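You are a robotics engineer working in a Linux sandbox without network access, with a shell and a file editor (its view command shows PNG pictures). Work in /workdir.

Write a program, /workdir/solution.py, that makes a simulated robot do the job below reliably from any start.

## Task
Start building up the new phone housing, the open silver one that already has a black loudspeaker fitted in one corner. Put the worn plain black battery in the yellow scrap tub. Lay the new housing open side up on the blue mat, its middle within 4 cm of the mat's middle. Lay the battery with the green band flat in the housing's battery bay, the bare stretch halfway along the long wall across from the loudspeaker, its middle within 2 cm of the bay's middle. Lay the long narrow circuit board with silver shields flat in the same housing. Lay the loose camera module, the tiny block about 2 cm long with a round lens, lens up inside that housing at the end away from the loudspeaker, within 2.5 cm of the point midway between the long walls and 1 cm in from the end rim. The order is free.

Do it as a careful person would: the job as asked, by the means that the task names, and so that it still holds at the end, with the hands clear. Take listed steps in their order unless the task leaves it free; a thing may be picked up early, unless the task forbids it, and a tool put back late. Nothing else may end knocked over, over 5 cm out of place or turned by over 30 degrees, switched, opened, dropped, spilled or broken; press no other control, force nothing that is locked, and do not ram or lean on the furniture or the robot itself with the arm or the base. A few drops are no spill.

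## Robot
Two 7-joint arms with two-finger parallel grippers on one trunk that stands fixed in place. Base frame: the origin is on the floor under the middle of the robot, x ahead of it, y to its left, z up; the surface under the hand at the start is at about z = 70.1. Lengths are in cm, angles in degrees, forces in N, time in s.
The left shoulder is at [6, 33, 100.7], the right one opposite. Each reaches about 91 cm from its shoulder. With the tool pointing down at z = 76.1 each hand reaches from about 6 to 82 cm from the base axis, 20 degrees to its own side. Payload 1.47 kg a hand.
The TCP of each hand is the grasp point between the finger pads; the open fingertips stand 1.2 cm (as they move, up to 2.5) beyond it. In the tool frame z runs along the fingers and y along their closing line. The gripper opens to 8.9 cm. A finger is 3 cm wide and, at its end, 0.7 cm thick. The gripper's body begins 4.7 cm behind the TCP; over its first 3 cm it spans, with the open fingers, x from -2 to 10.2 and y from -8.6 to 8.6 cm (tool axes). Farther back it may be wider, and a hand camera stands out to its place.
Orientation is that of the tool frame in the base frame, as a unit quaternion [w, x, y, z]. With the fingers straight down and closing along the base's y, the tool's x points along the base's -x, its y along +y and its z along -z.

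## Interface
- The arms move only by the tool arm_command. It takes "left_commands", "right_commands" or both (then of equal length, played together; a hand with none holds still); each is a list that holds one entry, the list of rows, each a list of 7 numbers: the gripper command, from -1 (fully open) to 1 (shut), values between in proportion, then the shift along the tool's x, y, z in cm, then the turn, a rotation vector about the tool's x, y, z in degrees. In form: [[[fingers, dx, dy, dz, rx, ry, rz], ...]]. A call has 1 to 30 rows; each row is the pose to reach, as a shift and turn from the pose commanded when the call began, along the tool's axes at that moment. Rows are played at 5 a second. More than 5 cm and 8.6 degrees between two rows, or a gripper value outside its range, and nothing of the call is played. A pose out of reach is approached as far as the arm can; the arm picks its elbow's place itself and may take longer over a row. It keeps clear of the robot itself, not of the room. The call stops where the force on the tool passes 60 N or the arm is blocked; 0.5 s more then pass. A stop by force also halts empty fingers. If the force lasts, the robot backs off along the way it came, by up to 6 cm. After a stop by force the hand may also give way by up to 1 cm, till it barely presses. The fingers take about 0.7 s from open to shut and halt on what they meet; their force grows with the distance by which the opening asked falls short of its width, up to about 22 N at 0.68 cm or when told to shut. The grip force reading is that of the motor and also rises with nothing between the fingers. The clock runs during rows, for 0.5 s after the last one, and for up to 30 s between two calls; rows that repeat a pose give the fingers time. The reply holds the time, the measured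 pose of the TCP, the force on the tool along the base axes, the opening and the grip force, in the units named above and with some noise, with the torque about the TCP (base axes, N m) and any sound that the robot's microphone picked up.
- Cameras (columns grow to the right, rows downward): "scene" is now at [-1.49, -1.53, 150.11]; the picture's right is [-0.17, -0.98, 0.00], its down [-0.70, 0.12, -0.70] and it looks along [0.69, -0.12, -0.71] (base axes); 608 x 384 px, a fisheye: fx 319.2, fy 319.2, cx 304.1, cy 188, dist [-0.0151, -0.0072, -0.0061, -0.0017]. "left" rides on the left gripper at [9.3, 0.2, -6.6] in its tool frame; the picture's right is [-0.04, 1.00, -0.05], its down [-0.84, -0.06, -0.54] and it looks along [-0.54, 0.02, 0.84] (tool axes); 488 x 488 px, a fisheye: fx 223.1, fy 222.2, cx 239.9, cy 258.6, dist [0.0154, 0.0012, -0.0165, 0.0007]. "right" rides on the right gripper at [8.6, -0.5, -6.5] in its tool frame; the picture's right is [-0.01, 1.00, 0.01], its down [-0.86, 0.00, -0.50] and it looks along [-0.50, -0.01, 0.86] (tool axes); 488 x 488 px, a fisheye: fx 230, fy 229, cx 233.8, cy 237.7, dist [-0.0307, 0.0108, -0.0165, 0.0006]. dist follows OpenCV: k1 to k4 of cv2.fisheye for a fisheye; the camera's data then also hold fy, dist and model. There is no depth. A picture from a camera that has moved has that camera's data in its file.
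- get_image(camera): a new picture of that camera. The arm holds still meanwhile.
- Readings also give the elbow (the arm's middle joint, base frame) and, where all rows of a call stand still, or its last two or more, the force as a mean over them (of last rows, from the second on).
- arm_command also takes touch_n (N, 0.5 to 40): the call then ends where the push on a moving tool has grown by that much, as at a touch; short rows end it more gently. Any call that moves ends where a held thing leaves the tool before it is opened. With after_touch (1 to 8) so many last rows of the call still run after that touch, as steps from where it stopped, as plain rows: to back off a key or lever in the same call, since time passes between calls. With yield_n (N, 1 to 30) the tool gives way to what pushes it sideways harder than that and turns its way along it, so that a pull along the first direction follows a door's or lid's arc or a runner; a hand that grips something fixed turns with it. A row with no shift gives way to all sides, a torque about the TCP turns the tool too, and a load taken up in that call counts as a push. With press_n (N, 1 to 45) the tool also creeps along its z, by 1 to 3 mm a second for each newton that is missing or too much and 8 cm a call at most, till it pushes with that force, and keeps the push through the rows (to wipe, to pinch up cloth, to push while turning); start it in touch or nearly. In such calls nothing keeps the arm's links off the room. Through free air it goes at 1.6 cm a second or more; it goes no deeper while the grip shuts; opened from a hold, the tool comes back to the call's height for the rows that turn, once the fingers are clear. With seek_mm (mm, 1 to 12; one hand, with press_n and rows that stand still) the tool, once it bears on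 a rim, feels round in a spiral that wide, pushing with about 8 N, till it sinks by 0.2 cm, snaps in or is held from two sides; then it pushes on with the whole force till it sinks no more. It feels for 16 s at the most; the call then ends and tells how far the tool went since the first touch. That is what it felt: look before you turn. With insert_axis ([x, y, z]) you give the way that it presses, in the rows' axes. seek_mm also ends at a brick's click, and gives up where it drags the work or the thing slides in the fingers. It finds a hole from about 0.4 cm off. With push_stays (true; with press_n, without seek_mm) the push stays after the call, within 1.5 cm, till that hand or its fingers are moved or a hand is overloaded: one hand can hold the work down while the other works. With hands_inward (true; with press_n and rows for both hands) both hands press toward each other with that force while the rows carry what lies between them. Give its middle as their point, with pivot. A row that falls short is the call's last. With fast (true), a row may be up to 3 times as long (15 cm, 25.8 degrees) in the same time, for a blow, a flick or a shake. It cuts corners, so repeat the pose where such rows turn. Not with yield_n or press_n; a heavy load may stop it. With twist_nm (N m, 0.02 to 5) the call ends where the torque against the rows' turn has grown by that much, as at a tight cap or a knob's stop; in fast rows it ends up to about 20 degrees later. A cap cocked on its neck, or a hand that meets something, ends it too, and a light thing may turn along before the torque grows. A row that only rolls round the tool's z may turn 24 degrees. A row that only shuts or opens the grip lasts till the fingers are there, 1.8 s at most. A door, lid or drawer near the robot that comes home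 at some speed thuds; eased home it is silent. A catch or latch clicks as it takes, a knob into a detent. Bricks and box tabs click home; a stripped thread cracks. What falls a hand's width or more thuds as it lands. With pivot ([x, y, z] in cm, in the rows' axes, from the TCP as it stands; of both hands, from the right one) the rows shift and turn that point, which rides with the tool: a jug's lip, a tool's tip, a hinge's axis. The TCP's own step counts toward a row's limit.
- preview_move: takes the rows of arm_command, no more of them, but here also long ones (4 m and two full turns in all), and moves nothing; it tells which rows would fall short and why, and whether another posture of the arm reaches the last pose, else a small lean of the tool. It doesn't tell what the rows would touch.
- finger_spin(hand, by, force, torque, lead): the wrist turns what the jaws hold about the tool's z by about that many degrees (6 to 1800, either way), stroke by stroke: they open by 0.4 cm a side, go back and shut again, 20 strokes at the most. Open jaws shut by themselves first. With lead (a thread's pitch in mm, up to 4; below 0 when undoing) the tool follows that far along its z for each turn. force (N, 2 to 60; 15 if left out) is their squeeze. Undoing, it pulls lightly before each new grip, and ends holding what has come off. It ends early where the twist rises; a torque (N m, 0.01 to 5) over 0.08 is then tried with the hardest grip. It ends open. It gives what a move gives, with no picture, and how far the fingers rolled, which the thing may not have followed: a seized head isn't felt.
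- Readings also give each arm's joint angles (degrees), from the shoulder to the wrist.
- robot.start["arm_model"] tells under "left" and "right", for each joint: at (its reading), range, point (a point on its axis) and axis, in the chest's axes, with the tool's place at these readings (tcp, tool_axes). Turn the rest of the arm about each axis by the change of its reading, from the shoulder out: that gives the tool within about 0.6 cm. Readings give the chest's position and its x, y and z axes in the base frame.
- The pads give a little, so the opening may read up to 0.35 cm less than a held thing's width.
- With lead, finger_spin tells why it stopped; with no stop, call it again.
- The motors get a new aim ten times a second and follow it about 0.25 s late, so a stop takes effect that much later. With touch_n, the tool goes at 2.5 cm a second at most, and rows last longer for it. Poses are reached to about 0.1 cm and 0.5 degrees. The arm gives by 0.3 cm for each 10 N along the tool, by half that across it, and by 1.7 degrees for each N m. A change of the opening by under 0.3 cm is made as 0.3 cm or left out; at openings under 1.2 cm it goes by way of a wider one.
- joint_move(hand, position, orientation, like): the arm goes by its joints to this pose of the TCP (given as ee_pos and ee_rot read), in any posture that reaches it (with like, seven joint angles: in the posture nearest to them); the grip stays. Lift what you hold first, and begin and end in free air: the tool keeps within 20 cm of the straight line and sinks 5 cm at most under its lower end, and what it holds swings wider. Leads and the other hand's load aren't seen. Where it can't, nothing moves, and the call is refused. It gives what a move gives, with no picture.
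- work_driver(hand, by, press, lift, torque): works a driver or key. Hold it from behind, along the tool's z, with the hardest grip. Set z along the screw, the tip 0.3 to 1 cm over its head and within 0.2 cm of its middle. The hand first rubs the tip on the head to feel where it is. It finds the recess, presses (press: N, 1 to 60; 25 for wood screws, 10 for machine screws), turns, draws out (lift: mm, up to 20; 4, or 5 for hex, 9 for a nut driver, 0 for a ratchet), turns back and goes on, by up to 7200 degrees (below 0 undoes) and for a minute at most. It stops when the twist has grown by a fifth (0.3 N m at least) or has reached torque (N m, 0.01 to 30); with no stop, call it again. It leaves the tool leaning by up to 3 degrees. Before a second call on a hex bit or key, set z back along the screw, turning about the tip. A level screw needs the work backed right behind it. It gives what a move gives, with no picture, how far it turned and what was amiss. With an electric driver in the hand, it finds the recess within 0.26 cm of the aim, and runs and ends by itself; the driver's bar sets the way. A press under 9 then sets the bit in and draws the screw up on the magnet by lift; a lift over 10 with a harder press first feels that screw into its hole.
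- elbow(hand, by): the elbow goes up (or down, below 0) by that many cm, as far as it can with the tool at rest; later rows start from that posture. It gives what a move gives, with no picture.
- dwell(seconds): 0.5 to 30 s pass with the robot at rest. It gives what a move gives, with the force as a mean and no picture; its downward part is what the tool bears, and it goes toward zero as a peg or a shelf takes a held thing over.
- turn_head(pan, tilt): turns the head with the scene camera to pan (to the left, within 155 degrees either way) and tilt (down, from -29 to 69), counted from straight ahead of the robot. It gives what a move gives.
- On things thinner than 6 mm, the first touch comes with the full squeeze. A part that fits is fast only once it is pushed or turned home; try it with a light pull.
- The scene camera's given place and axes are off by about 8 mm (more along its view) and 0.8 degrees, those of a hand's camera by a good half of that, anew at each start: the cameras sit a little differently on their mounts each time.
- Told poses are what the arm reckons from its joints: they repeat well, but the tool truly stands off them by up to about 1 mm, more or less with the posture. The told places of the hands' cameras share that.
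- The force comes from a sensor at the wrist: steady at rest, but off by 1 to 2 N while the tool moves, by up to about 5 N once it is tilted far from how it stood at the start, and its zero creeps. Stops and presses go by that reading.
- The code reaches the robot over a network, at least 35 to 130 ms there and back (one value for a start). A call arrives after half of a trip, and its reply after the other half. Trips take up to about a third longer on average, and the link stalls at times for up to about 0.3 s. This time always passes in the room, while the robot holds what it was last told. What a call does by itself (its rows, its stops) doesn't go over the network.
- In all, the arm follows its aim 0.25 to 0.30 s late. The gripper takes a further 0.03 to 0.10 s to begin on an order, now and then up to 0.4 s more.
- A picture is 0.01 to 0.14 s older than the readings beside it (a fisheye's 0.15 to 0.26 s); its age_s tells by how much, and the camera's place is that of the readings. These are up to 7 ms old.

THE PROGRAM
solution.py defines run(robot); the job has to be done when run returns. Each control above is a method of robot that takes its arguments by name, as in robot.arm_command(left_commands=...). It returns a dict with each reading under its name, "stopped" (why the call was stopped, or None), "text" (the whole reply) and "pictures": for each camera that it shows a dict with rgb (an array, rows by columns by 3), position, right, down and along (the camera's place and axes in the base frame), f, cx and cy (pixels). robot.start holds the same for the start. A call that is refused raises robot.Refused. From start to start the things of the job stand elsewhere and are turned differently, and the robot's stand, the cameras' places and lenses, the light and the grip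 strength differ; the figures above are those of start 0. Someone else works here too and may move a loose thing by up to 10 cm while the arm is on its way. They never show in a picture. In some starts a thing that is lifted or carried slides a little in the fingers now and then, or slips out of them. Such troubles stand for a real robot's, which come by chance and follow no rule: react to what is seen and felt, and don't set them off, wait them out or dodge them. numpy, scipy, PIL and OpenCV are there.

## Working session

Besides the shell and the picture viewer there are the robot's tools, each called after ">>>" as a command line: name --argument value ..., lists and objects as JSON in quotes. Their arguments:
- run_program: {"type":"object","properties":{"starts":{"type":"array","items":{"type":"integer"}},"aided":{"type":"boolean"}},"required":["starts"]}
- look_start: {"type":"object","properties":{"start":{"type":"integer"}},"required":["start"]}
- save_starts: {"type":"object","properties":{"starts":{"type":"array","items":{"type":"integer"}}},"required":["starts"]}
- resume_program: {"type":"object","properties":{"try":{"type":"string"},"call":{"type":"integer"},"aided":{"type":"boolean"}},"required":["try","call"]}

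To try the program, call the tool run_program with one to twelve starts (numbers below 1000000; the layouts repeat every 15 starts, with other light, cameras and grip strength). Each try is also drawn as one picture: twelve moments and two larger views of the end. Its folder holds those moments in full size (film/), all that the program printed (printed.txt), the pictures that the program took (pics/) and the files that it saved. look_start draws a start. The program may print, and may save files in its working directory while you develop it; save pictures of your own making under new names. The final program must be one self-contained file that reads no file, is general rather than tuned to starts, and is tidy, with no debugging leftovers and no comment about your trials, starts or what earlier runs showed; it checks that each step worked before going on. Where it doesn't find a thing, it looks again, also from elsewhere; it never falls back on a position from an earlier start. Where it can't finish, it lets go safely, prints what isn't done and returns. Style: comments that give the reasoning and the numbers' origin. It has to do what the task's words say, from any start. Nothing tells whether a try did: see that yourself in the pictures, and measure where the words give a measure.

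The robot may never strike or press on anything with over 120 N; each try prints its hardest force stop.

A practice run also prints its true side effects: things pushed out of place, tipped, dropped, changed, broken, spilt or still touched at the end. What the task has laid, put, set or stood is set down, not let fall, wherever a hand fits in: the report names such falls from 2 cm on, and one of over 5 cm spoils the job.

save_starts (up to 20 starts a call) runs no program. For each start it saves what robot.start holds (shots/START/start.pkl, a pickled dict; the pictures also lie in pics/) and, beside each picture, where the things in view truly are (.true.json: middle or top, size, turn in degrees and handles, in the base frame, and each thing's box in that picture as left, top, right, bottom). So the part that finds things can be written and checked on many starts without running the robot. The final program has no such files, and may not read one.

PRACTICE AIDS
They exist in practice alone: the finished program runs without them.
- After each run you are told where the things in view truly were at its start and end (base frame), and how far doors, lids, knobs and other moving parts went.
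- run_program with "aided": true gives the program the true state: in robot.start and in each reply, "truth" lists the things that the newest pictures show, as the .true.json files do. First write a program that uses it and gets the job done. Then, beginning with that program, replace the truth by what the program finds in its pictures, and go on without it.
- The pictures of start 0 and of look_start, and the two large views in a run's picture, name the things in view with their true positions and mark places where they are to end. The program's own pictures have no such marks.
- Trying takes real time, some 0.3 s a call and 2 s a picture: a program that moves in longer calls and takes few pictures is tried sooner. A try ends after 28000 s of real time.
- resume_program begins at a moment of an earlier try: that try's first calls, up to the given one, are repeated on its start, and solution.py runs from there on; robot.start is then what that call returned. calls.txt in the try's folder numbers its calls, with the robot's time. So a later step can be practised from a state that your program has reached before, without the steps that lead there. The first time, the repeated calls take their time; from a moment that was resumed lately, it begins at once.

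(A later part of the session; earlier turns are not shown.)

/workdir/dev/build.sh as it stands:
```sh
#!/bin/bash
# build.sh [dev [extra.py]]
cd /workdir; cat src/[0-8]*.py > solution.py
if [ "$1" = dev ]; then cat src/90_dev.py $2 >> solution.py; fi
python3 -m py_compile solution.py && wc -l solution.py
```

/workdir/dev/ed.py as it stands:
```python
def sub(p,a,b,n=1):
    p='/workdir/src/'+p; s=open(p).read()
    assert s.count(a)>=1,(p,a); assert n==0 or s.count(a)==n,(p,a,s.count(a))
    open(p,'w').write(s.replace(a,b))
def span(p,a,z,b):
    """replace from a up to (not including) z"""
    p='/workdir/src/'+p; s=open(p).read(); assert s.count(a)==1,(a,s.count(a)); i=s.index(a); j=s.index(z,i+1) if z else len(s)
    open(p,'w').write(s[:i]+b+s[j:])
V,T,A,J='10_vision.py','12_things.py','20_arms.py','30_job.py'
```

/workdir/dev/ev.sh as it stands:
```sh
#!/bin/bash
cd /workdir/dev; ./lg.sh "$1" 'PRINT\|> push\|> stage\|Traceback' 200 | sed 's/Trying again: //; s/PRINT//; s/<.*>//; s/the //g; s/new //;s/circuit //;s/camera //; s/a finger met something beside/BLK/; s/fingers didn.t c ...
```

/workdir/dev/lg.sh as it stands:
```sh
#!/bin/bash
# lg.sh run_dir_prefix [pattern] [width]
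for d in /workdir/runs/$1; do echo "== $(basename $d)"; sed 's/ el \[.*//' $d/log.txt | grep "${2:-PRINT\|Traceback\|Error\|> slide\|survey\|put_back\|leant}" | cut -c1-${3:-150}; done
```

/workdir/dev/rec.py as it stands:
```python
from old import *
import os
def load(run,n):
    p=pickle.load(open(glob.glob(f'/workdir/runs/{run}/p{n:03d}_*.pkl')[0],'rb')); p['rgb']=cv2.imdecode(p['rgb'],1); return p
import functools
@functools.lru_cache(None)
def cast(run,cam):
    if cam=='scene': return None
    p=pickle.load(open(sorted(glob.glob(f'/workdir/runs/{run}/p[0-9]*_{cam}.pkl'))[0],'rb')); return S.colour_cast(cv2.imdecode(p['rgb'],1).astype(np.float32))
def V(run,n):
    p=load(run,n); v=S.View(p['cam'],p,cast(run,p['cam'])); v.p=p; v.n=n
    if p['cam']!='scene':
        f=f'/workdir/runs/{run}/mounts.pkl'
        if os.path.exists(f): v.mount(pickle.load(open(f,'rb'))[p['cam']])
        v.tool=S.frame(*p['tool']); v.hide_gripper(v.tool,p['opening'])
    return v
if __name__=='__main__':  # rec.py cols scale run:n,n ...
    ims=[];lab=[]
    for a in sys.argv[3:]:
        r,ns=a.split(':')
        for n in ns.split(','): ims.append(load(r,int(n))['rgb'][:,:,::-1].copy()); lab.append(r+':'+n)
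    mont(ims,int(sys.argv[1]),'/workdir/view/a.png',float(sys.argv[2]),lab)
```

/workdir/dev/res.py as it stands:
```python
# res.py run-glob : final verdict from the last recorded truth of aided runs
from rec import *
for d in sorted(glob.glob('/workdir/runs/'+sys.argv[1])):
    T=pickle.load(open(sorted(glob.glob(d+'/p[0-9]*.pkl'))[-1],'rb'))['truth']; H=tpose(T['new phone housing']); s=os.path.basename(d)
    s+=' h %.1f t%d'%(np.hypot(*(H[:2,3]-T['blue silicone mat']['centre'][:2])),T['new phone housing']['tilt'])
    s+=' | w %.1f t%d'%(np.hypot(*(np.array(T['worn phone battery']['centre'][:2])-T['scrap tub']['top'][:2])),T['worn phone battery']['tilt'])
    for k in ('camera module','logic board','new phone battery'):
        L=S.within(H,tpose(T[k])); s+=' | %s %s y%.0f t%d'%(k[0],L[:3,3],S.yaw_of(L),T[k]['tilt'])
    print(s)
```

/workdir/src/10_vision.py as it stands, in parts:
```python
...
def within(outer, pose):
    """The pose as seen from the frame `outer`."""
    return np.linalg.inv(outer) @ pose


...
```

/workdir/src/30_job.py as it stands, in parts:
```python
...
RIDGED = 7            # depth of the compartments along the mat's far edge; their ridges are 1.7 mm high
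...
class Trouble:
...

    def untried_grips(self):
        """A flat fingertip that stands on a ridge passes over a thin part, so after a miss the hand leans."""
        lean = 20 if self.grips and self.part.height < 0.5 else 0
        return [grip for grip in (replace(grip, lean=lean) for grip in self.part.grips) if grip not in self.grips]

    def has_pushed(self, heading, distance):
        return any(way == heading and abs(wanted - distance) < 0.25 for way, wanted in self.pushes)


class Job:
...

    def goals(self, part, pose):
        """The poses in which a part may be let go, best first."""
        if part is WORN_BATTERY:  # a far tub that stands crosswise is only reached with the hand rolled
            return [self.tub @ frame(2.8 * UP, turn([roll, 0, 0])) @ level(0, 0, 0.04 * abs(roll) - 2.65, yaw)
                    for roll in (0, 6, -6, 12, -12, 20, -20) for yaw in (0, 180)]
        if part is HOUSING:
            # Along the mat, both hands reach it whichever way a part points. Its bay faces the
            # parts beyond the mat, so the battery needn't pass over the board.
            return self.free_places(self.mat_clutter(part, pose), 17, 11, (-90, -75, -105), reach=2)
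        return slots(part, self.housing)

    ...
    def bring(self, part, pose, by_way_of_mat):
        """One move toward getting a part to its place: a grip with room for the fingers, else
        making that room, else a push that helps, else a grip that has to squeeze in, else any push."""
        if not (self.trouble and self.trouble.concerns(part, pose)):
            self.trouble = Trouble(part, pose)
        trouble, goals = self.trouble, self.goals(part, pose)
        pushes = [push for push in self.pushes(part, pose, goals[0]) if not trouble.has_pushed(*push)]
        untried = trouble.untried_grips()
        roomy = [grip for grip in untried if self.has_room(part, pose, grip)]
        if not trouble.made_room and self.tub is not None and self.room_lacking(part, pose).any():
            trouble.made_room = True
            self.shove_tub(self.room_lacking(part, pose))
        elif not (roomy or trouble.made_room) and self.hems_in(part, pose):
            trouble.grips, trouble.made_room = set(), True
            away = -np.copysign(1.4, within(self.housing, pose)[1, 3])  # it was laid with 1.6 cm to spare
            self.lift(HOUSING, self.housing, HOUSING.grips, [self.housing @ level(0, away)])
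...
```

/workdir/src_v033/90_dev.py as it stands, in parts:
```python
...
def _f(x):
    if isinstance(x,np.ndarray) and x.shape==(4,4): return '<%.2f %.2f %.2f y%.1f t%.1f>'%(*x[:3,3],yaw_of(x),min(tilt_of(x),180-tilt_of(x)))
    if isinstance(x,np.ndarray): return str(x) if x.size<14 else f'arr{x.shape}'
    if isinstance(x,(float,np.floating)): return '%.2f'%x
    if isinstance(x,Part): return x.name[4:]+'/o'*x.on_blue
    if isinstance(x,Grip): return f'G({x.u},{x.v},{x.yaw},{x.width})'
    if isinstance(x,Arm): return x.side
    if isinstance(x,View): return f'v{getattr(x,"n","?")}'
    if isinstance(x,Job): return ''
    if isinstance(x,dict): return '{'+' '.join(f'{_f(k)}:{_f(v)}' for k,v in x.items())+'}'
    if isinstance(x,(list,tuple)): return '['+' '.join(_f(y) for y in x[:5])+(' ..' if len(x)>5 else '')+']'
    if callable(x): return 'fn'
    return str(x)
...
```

>>> run_program --starts '[244,245,250,248]' --aided true

```text
start 244: the program ran to its end; ended at 1057 s after 705 calls; force stops 0; side effects: none; picture: runs/034_start244/film.png
truly, at the start (base frame, cm): worn phone battery middle [50.9, -8.4, 71.2], turned 65.0 degrees; scrap tub top [68.8, -34.9, 71.1], turned 79.0 degrees; new phone housing middle [45.9, 21.5, 74.2], turned -87.0 degrees; blue silicone mat middle [49.6, 4.0, 71.0], turned -98.0 degrees; new phone battery middle [73.9, -11.7, 70.9], turned -103.0 degrees; new housing battery bay top [45.2, 22.7, 74.0], turned -87.0 degrees; logic board middle [72.1, 0.3, 70.9], turned -138.0 degrees; camera module middle [62.8, 11.2, 71.3], turned -82.0 degrees; new housing bracket seat top [52.6, 22.2, 74.0], turned -87.0 degrees; brass screwdriver with a blue ring middle [45.3, -14.0, 71.7], turned -84.0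 degrees; cracked loudspeaker middle [40.7, 18.9, 74.1], turned -87.0 degrees; new charging board middle [38.8, 22.1, 74.1], turned -87.0 degrees; tool case lid middle [47.0, 20.8, 73.7], turned to -0.0 degrees (shut 0.0, open 178.0); cable bracket middle [59.5, -10.3, 71.1], turned -85.0 degrees; blue ringed driver swivel cap middle [39.1, -14.7, 71.7], turned to 0.0 degrees (shut 0.0, open 360.0); tweezer leg middle [37.2, -16.0, 71.6], turned to -0.0 degrees (shut 0.0, open 3.0)
truly, at the end (base frame, cm): worn phone battery middle [68.7, -35.1, 71.3], turned 78.0 degrees; scrap tub top [68.7, -35.0, 71.1], turned 79.0 degrees; new phone housing middle [49.6, 3.8, 71.4], turned 156.0 degrees; blue silicone mat middle [49.6, 4.0, 71.0], turned -98.0 degrees; new phone battery middle [51.1, 4.3, 71.3], turned -24.0 degrees; new housing battery bay top [51.1, 3.9, 71.1], turned 156.0 degrees; logic board middle [47.4, 2.4, 71.4], turned 157.0 degrees; camera module middle [47.6, -0.8, 71.4], turned -113.0 degrees; new housing bracket seat top [47.3, -2.6, 71.1], turned 156.0 degrees; ribbed driver swivel cap middle [43.4, 21.4, 71.9], turned to 0.0 degrees (shut 0.0, open 360.0); tool case lid middle [47.0, 20.7, 73.7], turned to -0.0 degrees (shut 0.0, open 178.0); teal driver swivel cap middle [42.9, 20.1, 71.8], turned to -0.0 degrees (shut 0.0, open 360.0); faceted driver swivel cap middle [41.7, 18.6, 71.8], turned to -0.0 degrees (shut 0.0, open 360.0); pale green cable tie middle [46.6, 31.6, 68.0], turned 131.0 degrees; ribbed silver screwdriver middle [49.5, 22.7, 71.9], turned -77.0 degrees; tweezer leg middle [37.1, -16.0, 71.6], turned to -0.0 degrees (shut 0.0, open 3.0)
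truly, parts that move: tool case lid turns from 0 (shut) to 178 (open) degrees: -0 at the start, -0 to -0 on the way, -0 at the end; blue ringed driver swivel cap turns from 0 (shut) to 360 (open) degrees: 0 at the start, 0 to 0 on the way, 0 at the end; tweezer leg turns from 0 (shut) to 3 (open) degrees: -0 at the start, -0 to -0 on the way, -0 at the end; faceted driver swivel cap turns from 0 (shut) to 360 (open) degrees: 0 at the start, 0 to 0 on the way, -0 at the end; black ringed driver swivel cap turns from 0 (shut) to 360 (open) degrees: -0 at the start, -0 to 0.3 on the way, 0.3 at the end; extractor rotor turns from 0 (shut) to 360 (open) degrees: -0 at the start, -0 to -0 on the way, -0 at the end; clear drawer slides from -42 (shut) to 130 (open) mm: 0 at the start, 0 to 0 on the way, 0 at the end; teal driver swivel cap turns from 0 (shut) to 360 (open) degrees: -0 at the start, -0 to -0 on the way, -0 at the end
Done: all five parts were seen in their places.

start 245: the program ran to its end; ended at 918 s after 688 calls; force stops 0; side effects: none; picture: runs/034_start245/film.png
truly, at the start (base frame, cm): worn phone battery middle [54.0, -6.8, 71.7], turned -91.0 degrees; scrap tub top [65.2, -37.7, 71.7], turned -100.0 degrees; new phone housing middle [45.5, 22.1, 74.7], turned -83.0 degrees; blue silicone mat middle [51.4, 5.5, 71.5], turned -95.0 degrees; new phone battery middle [76.8, -0.7, 71.4], turned -78.0 degrees; new housing battery bay top [44.7, 23.3, 74.5], turned -83.0 degrees; logic board middle [80.6, 5.0, 71.4], turned 74.0 degrees; camera module middle [64.3, 13.3, 71.8], turned 77.0 degrees; new housing bracket seat top [52.2, 23.4, 74.5], turned -83.0 degrees; brass screwdriver with a blue ring middle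 [48.1, -12.7, 72.2], turned -81.0 degrees; blue ringed driver swivel cap middle [42.0, -13.7, 72.2], turned to 0.0 degrees (shut 0.0, open 360.0); tweezer leg middle [40.1, -15.1, 72.1], turned to -0.0 degrees (shut 0.0, open 3.0); curved tweezers middle [41.0, -15.2, 71.8], turned -28.0 degrees; tool case lid middle [46.7, 21.5, 74.2], turned to -0.0 degrees (shut 0.0, open 178.0); new charging board middle [38.4, 22.2, 74.6], turned -83.0 degrees; cracked loudspeaker middle [40.5, 19.1, 74.6], turned -83.0 degrees
truly, at the end (base frame, cm): worn phone battery middle [65.1, -38.4, 71.8], turned 83.0 degrees; scrap tub top [65.1, -38.5, 71.7], turned -97.0 degrees; new phone housing middle [51.3, 5.3, 71.9], turned -169.0 degrees; blue silicone mat middle [51.4, 5.5, 71.5], turned -95.0 degrees; new phone battery middle [52.4, 6.5, 71.8], turned -169.0 degrees; new housing battery bay top [52.5, 6.2, 71.6], turned -169.0 degrees; logic board middle [50.4, 3.0, 71.9], turned -169.0 degrees; camera module middle [52.1, 0.4, 71.9], turned 101.0 degrees; new housing bracket seat top [53.0, -1.3, 71.6], turned -169.0 degrees; tool case lid middle [46.7, 21.4, 74.2], turned to -0.0 degrees (shut 0.0, open 178.0); ribbed driver swivel cap middle [43.0, 21.8, 72.4], turned to 0.0 degrees (shut 0.0, open 360.0); teal driver swivel cap middle [42.7, 20.5, 72.3], turned to -0.0 degrees (shut 0.0, open 360.0); faceted driver swivel cap middle [41.5, 19.0, 72.3], turned to -0.0 degrees (shut 0.0, open 360.0); ribbed silver screwdriver middle [49.0, 23.7, 72.4], turned -73.0 degrees; pale green cable tie middle [47.0, 32.9, 68.5], turned 134.0 degrees; clear tool case middle [46.7, 21.5, 72.6], turned -84.0 degrees
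truly, parts that move: blue ringed driver swivel cap turns from 0 (shut) to 360 (open) degrees: 0 at the start, 0 to 0 on the way, 0 at the end; tweezer leg turns from 0 (shut) to 3 (open) degrees: -0 at the start, -0 to -0 on the way, -0 at the end; tool case lid turns from 0 (shut) to 178 (open) degrees: -0 at the start, -0 to -0 on the way, -0 at the end; faceted driver swivel cap turns from 0 (shut) to 360 (open) degrees: 0 at the start, 0 to 0 on the way, -0 at the end; black ringed driver swivel cap turns from 0 (shut) to 360 (open) degrees: -0 at the start, -0 to -0 on the way, -0 at the end; clear drawer slides from -42 (shut) to 130 (open) mm: 0 at the start, 0 to 0 on the way, 0 at the end; teal driver swivel cap turns from 0 (shut) to 360 (open) degrees: -0 at the start, -0 to -0 on the way, -0 at the end; ribbed driver swivel cap turns from 0 (shut) to 360 (open) degrees: 0 at the start, 0 to 0 on the way, 0 at the end
Done: all five parts were seen in their places.

start 250: the program ran to its end; ended at 944 s after 675 calls; force stops 0; side effects: none; picture: runs/034_start250/film.png
truly, at the start (base frame, cm): worn phone battery middle [55.2, -8.8, 71.3], turned -93.0 degrees; scrap tub top [73.7, -31.9, 71.3], turned 69.0 degrees; new phone housing middle [49.8, 21.8, 74.3], turned -89.0 degrees; blue silicone mat middle [53.3, 3.6, 71.1], turned -97.0 degrees; new phone battery middle [76.8, -6.9, 71.1], turned -82.0 degrees; new housing battery bay top [49.1, 23.1, 74.1], turned -89.0 degrees; logic board middle [76.2, 0.5, 71.0], turned -133.0 degrees; camera module middle [66.1, 10.4, 71.4], turned 99.0 degrees; new housing bracket seat top [56.5, 22.3, 74.1], turned -89.0 degrees; brass screwdriver with a blue ring middle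 [49.3, -14.4, 71.8], turned -83.0 degrees; blue ringed driver swivel cap middle [43.1, -15.2, 71.8], turned to 0.0 degrees (shut 0.0, open 360.0); tweezer leg middle [41.2, -16.6, 71.7], turned to -0.0 degrees (shut 0.0, open 3.0); curved tweezers middle [42.1, -16.7, 71.4], turned -30.0 degrees; cable bracket middle [63.5, -10.5, 71.3], turned -84.0 degrees; cracked loudspeaker middle [44.5, 19.4, 74.2], turned -89.0 degrees; new charging board middle [42.7, 22.7, 74.3], turned -89.0 degrees
truly, at the end (base frame, cm): worn phone battery middle [73.8, -31.9, 71.5], turned -111.0 degrees; scrap tub top [73.8, -31.9, 71.3], turned 69.0 degrees; new phone housing middle [51.7, 3.4, 71.5], turned -172.0 degrees; blue silicone mat middle [53.3, 3.6, 71.1], turned -97.0 degrees; new phone battery middle [52.9, 4.5, 71.4], turned 8.0 degrees; new housing battery bay top [52.9, 4.2, 71.2], turned -172.0 degrees; logic board middle [50.4, 0.9, 71.5], turned -172.0 degrees; camera module middle [52.4, -1.5, 71.5], turned 98.0 degrees; new housing bracket seat top [53.0, -3.3, 71.2], turned -172.0 degrees; ribbed driver swivel cap middle [47.3, 21.8, 72.0], turned to 0.0 degrees (shut 0.0, open 360.0); teal driver swivel cap middle [46.8, 20.5, 72.0], turned to -0.0 degrees (shut 0.0, open 360.0); tool case lid middle [50.9, 21.0, 73.8], turned to -0.0 degrees (shut 0.0, open 178.0); faceted driver swivel cap middle [45.5, 19.2, 71.9], turned to 0.0 degrees (shut 0.0, open 360.0); tweezer leg middle [41.2, -16.6, 71.7], turned to -0.0 degrees (shut 0.0, open 3.0); curved tweezers middle [42.1, -16.7, 71.4], turned -30.0 degrees; pale green cable tie middle [49.8, 31.1, 68.1], turned 132.0 degrees
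truly, parts that move: blue ringed driver swivel cap turns from 0 (shut) to 360 (open) degrees: 0 at the start, 0 to 0 on the way, 0 at the end; tweezer leg turns from 0 (shut) to 3 (open) degrees: -0 at the start, -0 to -0 on the way, -0 at the end; black ringed driver swivel cap turns from 0 (shut) to 360 (open) degrees: -0 at the start, -0 to -0 on the way, -0 at the end; tool case lid turns from 0 (shut) to 178 (open) degrees: -0 at the start, -0 to -0 on the way, -0 at the end; faceted driver swivel cap turns from 0 (shut) to 360 (open) degrees: 0 at the start, 0 to 0 on the way, 0 at the end; clear drawer slides from -42 (shut) to 130 (open) mm: 0 at the start, 0 to 0 on the way, 0 at the end; teal driver swivel cap turns from 0 (shut) to 360 (open) degrees: -0 at the start, -0 to -0 on the way, -0 at the end; ribbed driver swivel cap turns from 0 (shut) to 360 (open) degrees: 0 at the start, 0 to 0 on the way, 0 at the end
Done: all five parts were seen in their places.

start 248: the program ran to its end; ended at 959 s after 693 calls; force stops 0; side effects: none; picture: runs/034_start248/film.png
truly, at the start (base frame, cm): worn phone battery middle [44.2, 1.9, 71.4], turned 91.0 degrees; scrap tub top [63.8, -28.8, 71.4], turned -44.0 degrees; new phone housing middle [36.8, 30.1, 74.3], turned -84.0 degrees; blue silicone mat middle [41.4, 14.4, 71.2], turned -90.0 degrees; new phone battery middle [85.7, -7.3, 71.1], turned -63.0 degrees; new housing battery bay top [36.1, 31.3, 74.0], turned -84.0 degrees; logic board middle [64.1, -1.9, 71.1], turned 54.0 degrees; camera module middle [53.4, 22.7, 71.5], turned 114.0 degrees; new housing bracket seat top [43.5, 31.2, 74.0], turned -84.0 degrees; new loudspeaker middle [53.1, 29.7, 71.4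], turned 1.0 degrees; tool case lid middle [38.0, 29.5, 73.8], turned to -0.0 degrees (shut 0.0, open 178.0); bamboo probe stick middle [41.5, 26.6, 71.6], turned 96.0 degrees; brass screwdriver with a blue ring middle [39.7, -4.0, 71.9], turned -76.0 degrees; small red and white brush middle [41.7, 25.9, 71.8], turned 95.0 degrees; blue opening pick middle [66.2, 32.4, 71.0], turned -67.0 degrees; clear tool case middle [37.9, 29.6, 72.2], turned -86.0 degrees
truly, at the end (base frame, cm): worn phone battery middle [65.2, -30.0, 71.5], turned 137.0 degrees; scrap tub top [65.2, -30.0, 71.4], turned -44.0 degrees; new phone housing middle [41.2, 14.1, 71.6], turned -165.0 degrees; blue silicone mat middle [41.4, 14.4, 71.2], turned -90.0 degrees; new phone battery middle [42.2, 15.4, 71.5], turned 16.0 degrees; new housing battery bay top [42.3, 15.0, 71.3], turned -165.0 degrees; logic board middle [40.4, 11.6, 71.6], turned -164.0 degrees; camera module middle [42.5, 9.2, 71.6], turned 105.0 degrees; new housing bracket seat top [43.4, 7.6, 71.3], turned -165.0 degrees; tool case lid middle [37.9, 29.4, 73.8], turned to -0.0 degrees (shut 0.0, open 178.0); ribbed driver swivel cap middle [34.2, 29.9, 71.9], turned to -0.1 degrees (shut 0.0, open 360.0); teal driver swivel cap middle [33.8, 28.6, 71.9], turned to -0.1 degrees (shut 0.0, open 360.0); ribbed silver screwdriver middle [40.3, 31.6, 71.9], turned -75.0 degrees; teal screwdriver middle [39.9, 30.2, 71.9], turned -75.0 degrees; faceted driver swivel cap middle [32.7, 27.1, 71.9], turned to 0.0 degrees (shut 0.0, open 360.0); clear tool case middle [37.9, 29.5, 72.2], turned -85.0 degrees
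truly, parts that move: tool case lid turns from 0 (shut) to 178 (open) degrees: -0 at the start, -0 to -0 on the way, -0 at the end; blue ringed driver swivel cap turns from 0 (shut) to 360 (open) degrees: 0 at the start, 0 to 0 on the way, 0 at the end; tweezer leg turns from 0 (shut) to 3 (open) degrees: -0 at the start, -0 to -0 on the way, -0 at the end; faceted driver swivel cap turns from 0 (shut) to 360 (open) degrees: -0 at the start, -0 to -0 on the way, 0 at the end; black ringed driver swivel cap turns from 0 (shut) to 360 (open) degrees: -0 at the start, -0 to 0.7 on the way, 0.7 at the end; clear drawer slides from -42 (shut) to 130 (open) mm: 0 at the start, 0 to 0 on the way, 0 at the end; extractor rotor turns from 0 (shut) to 360 (open) degrees: -0 at the start, -0 to -0 on the way, -0 at the end; spray bottle trigger turns from 0 (shut) to 20 (open) degrees: -0 at the start, -0 to -0 on the way, -0 at the end
Done: all five parts were seen in their places.
```

```bash
cd /workdir/dev && ./ev.sh '034*' 150 | cut -c1-150 | head -150; python3 res.py '034*' 2>&1 | tail -20
```

```text
034_start244: 92 DROP worn bat 12.79;95 worn bat SLIP;183 DROP hou 16.72;186 hou SLIP;218 hou SLIP;296 module GONE;384 DROP board 4.49;387 board SLIP;
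034_start245: 101 DROP worn bat 5.80;104 worn bat SLIP;191 DROP hou 9.11;194 hou SLIP;315 DROP board 12.74;318 board SLIP;373 board SLIP;424 MISS boar
034_start248: 99 DROP worn bat 7.62;102 worn bat SLIP;212 DROP hou 8.82;215 hou SLIP;352 DROP board 13.30;355 board SLIP;408 MISS board alone;525 DROP
034_start250: 78 worn bat GONE;115 DROP worn bat 8.01;118 worn bat SLIP;205 DROP hou 4.25;208 hou SLIP;326 DROP board 1.45;329 board SLIP;383 MISS boa

034_start244 h 0.2 t0 | w 0.1 t0 | c [5.02 0.04 0.05] y91 t0 | l [ 2.17 -1.44  0.2 ] y1 t5 | n [-1.07  1.17  0.1 ] y180 t0
034_start245 h 0.2 t0 | w 0.1 t180 | c [ 4.96 -0.15  0.1 ] y-90 t0 | l [ 2.09 -1.32  0.2 ] y-0 t5 | n [-0.97  1.31  0.1 ] y-0 t0
034_start248 h 0.4 t0 | w 0.0 t0 | c [ 5.07 -0.01  0.05] y-90 t0 | l [ 2.21 -1.42  0.2 ] y1 t5 | n [-1.   1.3  0.1] y-179 t0
034_start250 h 1.6 t0 | w 0.0 t0 | c [4.95 0.01 0.05] y-90 t0 | l [ 2.29 -1.64  0.2 ] y-0 t4 | n [-0.92  1.34  0.1 ] y180 t0
```

```bash
cd /workdir/dev && ./ev.sh '034*' 900; sed -i "s/return f'G({x.u},{x.v},{x.yaw},{x.width})'/return f'G({x.u},{x.v},{x.yaw},{x.width},l{x.lean})'/" ../src/90_dev.py; python3 tr.py 034_start245 400 470 | cut -c1-170 | head -70
```

```text
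034_start244: 92 DROP worn bat 12.79;95 worn bat SLIP;183 DROP hou 16.72;186 hou SLIP;218 hou SLIP;296 module GONE;384 DROP board 4.49;387 board SLIP;397 sl board -90 0.70;482 bat SLIP;539 DROP bat 11.48;542 bat SLIP;595 MISS bat alone;705 DONE;
034_start245: 101 DROP worn bat 5.80;104 worn bat SLIP;191 DROP hou 9.11;194 hou SLIP;315 DROP board 12.74;318 board SLIP;373 board SLIP;424 MISS board alone;540 DROP bat 11.36;543 bat SLIP;595 MISS bat alone;688 DONE;
034_start248: 99 DROP worn bat 7.62;102 worn bat SLIP;212 DROP hou 8.82;215 hou SLIP;352 DROP board 13.30;355 board SLIP;408 MISS board alone;525 DROP bat 24.96;528 bat SLIP;581 MISS bat alone;693 DONE;
034_start250: 78 worn bat GONE;115 DROP worn bat 8.01;118 worn bat SLIP;205 DROP hou 4.25;208 hou SLIP;326 DROP board 1.45;329 board SLIP;383 MISS board alone;505 DROP bat 5.55;508 bat SLIP;675 DONE;


401 module T <4.98 -0.10 0.15 y-90.4> <4.96 -0.15 0.10 y-90.0> 0 
401 board F <3.98 17.00 0.17 y-51.4> <4.03 17.04 -0.00 y-52.0> 5 boar G(0.3)  f0.03 f0.22 f0.83 o2.65  fingers didn't close on|
452 module T <4.97 -0.08 0.24 y-90.4> <4.96 -0.15 0.10 y-90.0> 0 
452 board F <4.35 17.49 0.17 y-49.9> <4.51 17.46 -0.10 y-51.0> 5 boar G(0.3) [' t20.0>'] f-0.12 f-0.25 f0.33 
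```

```bash
cd /workdir/dev && cat > e35.py <<'EOF'
from ed import *
span(J,"    def untried_grips(self):","    def has_pushed(","")
sub(J,"untried = trouble.untried_grips()","untried = [grip for grip in self.grips(part, pose) if grip not in trouble.grips]")
sub(J,"    def goals(self, part, pose):",'''    def grips(self, part, pose):
        """A flat fingertip that stands on a ridge passes over a thin part, so there, and after
        a miss, the hand leans."""
        from_ridges = abs(within(self.mat, pose)[0, 3] - (self.mat_size[0] - RIDGED) / 2) - RIDGED / 2
        uneven = from_ridges < 2.5 or self.trouble.grips
        return [replace(grip, lean=20 if uneven and part.height < 0.5 else 0) for grip in part.grips]

    def goals(self, part, pose):''')
EOF
python3 e35.py; cd ..; cat dev/x11.py dev/x12.py > dev/x13.py; dev/build.sh dev dev/x13.py; cat dev/x12.py
```

```text
1795 solution.py
_DROPS.update({HOUSING:0,WORN_BATTERY:0,BOARD:2,NEW_BATTERY:1})
del STEPS[WORN_BATTERY]
```

```bash
cd /workdir && tail -5 solution.py && grep -n "def grips" -A8 src/30_job.py && ls runs | tail -3
```

```text
    return _carry(self,goal,height)
Job.carry=_c
MOST_TRIES=14
_DROPS.update({HOUSING:0,WORN_BATTERY:0,BOARD:2,NEW_BATTERY:1})
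del STEPS[WORN_BATTERY]
650:    def grips(self, part, pose):
651-        """A flat fingertip that stands on a ridge passes over a thin part, so there, and after
652-        a miss, the hand leans."""
653-        from_ridges = abs(within(self.mat, pose)[0, 3] - (self.mat_size[0] - RIDGED) / 2) - RIDGED / 2
654-        uneven = from_ridges < 2.5 or self.trouble.grips
655-        return [replace(grip, lean=20 if uneven and part.height < 0.5 else 0) for grip in part.grips]
656-
657-    def goals(self, part, pose):
658-        """The poses in which a part may be let go, best first."""
034_start245
034_start248
034_start250
```

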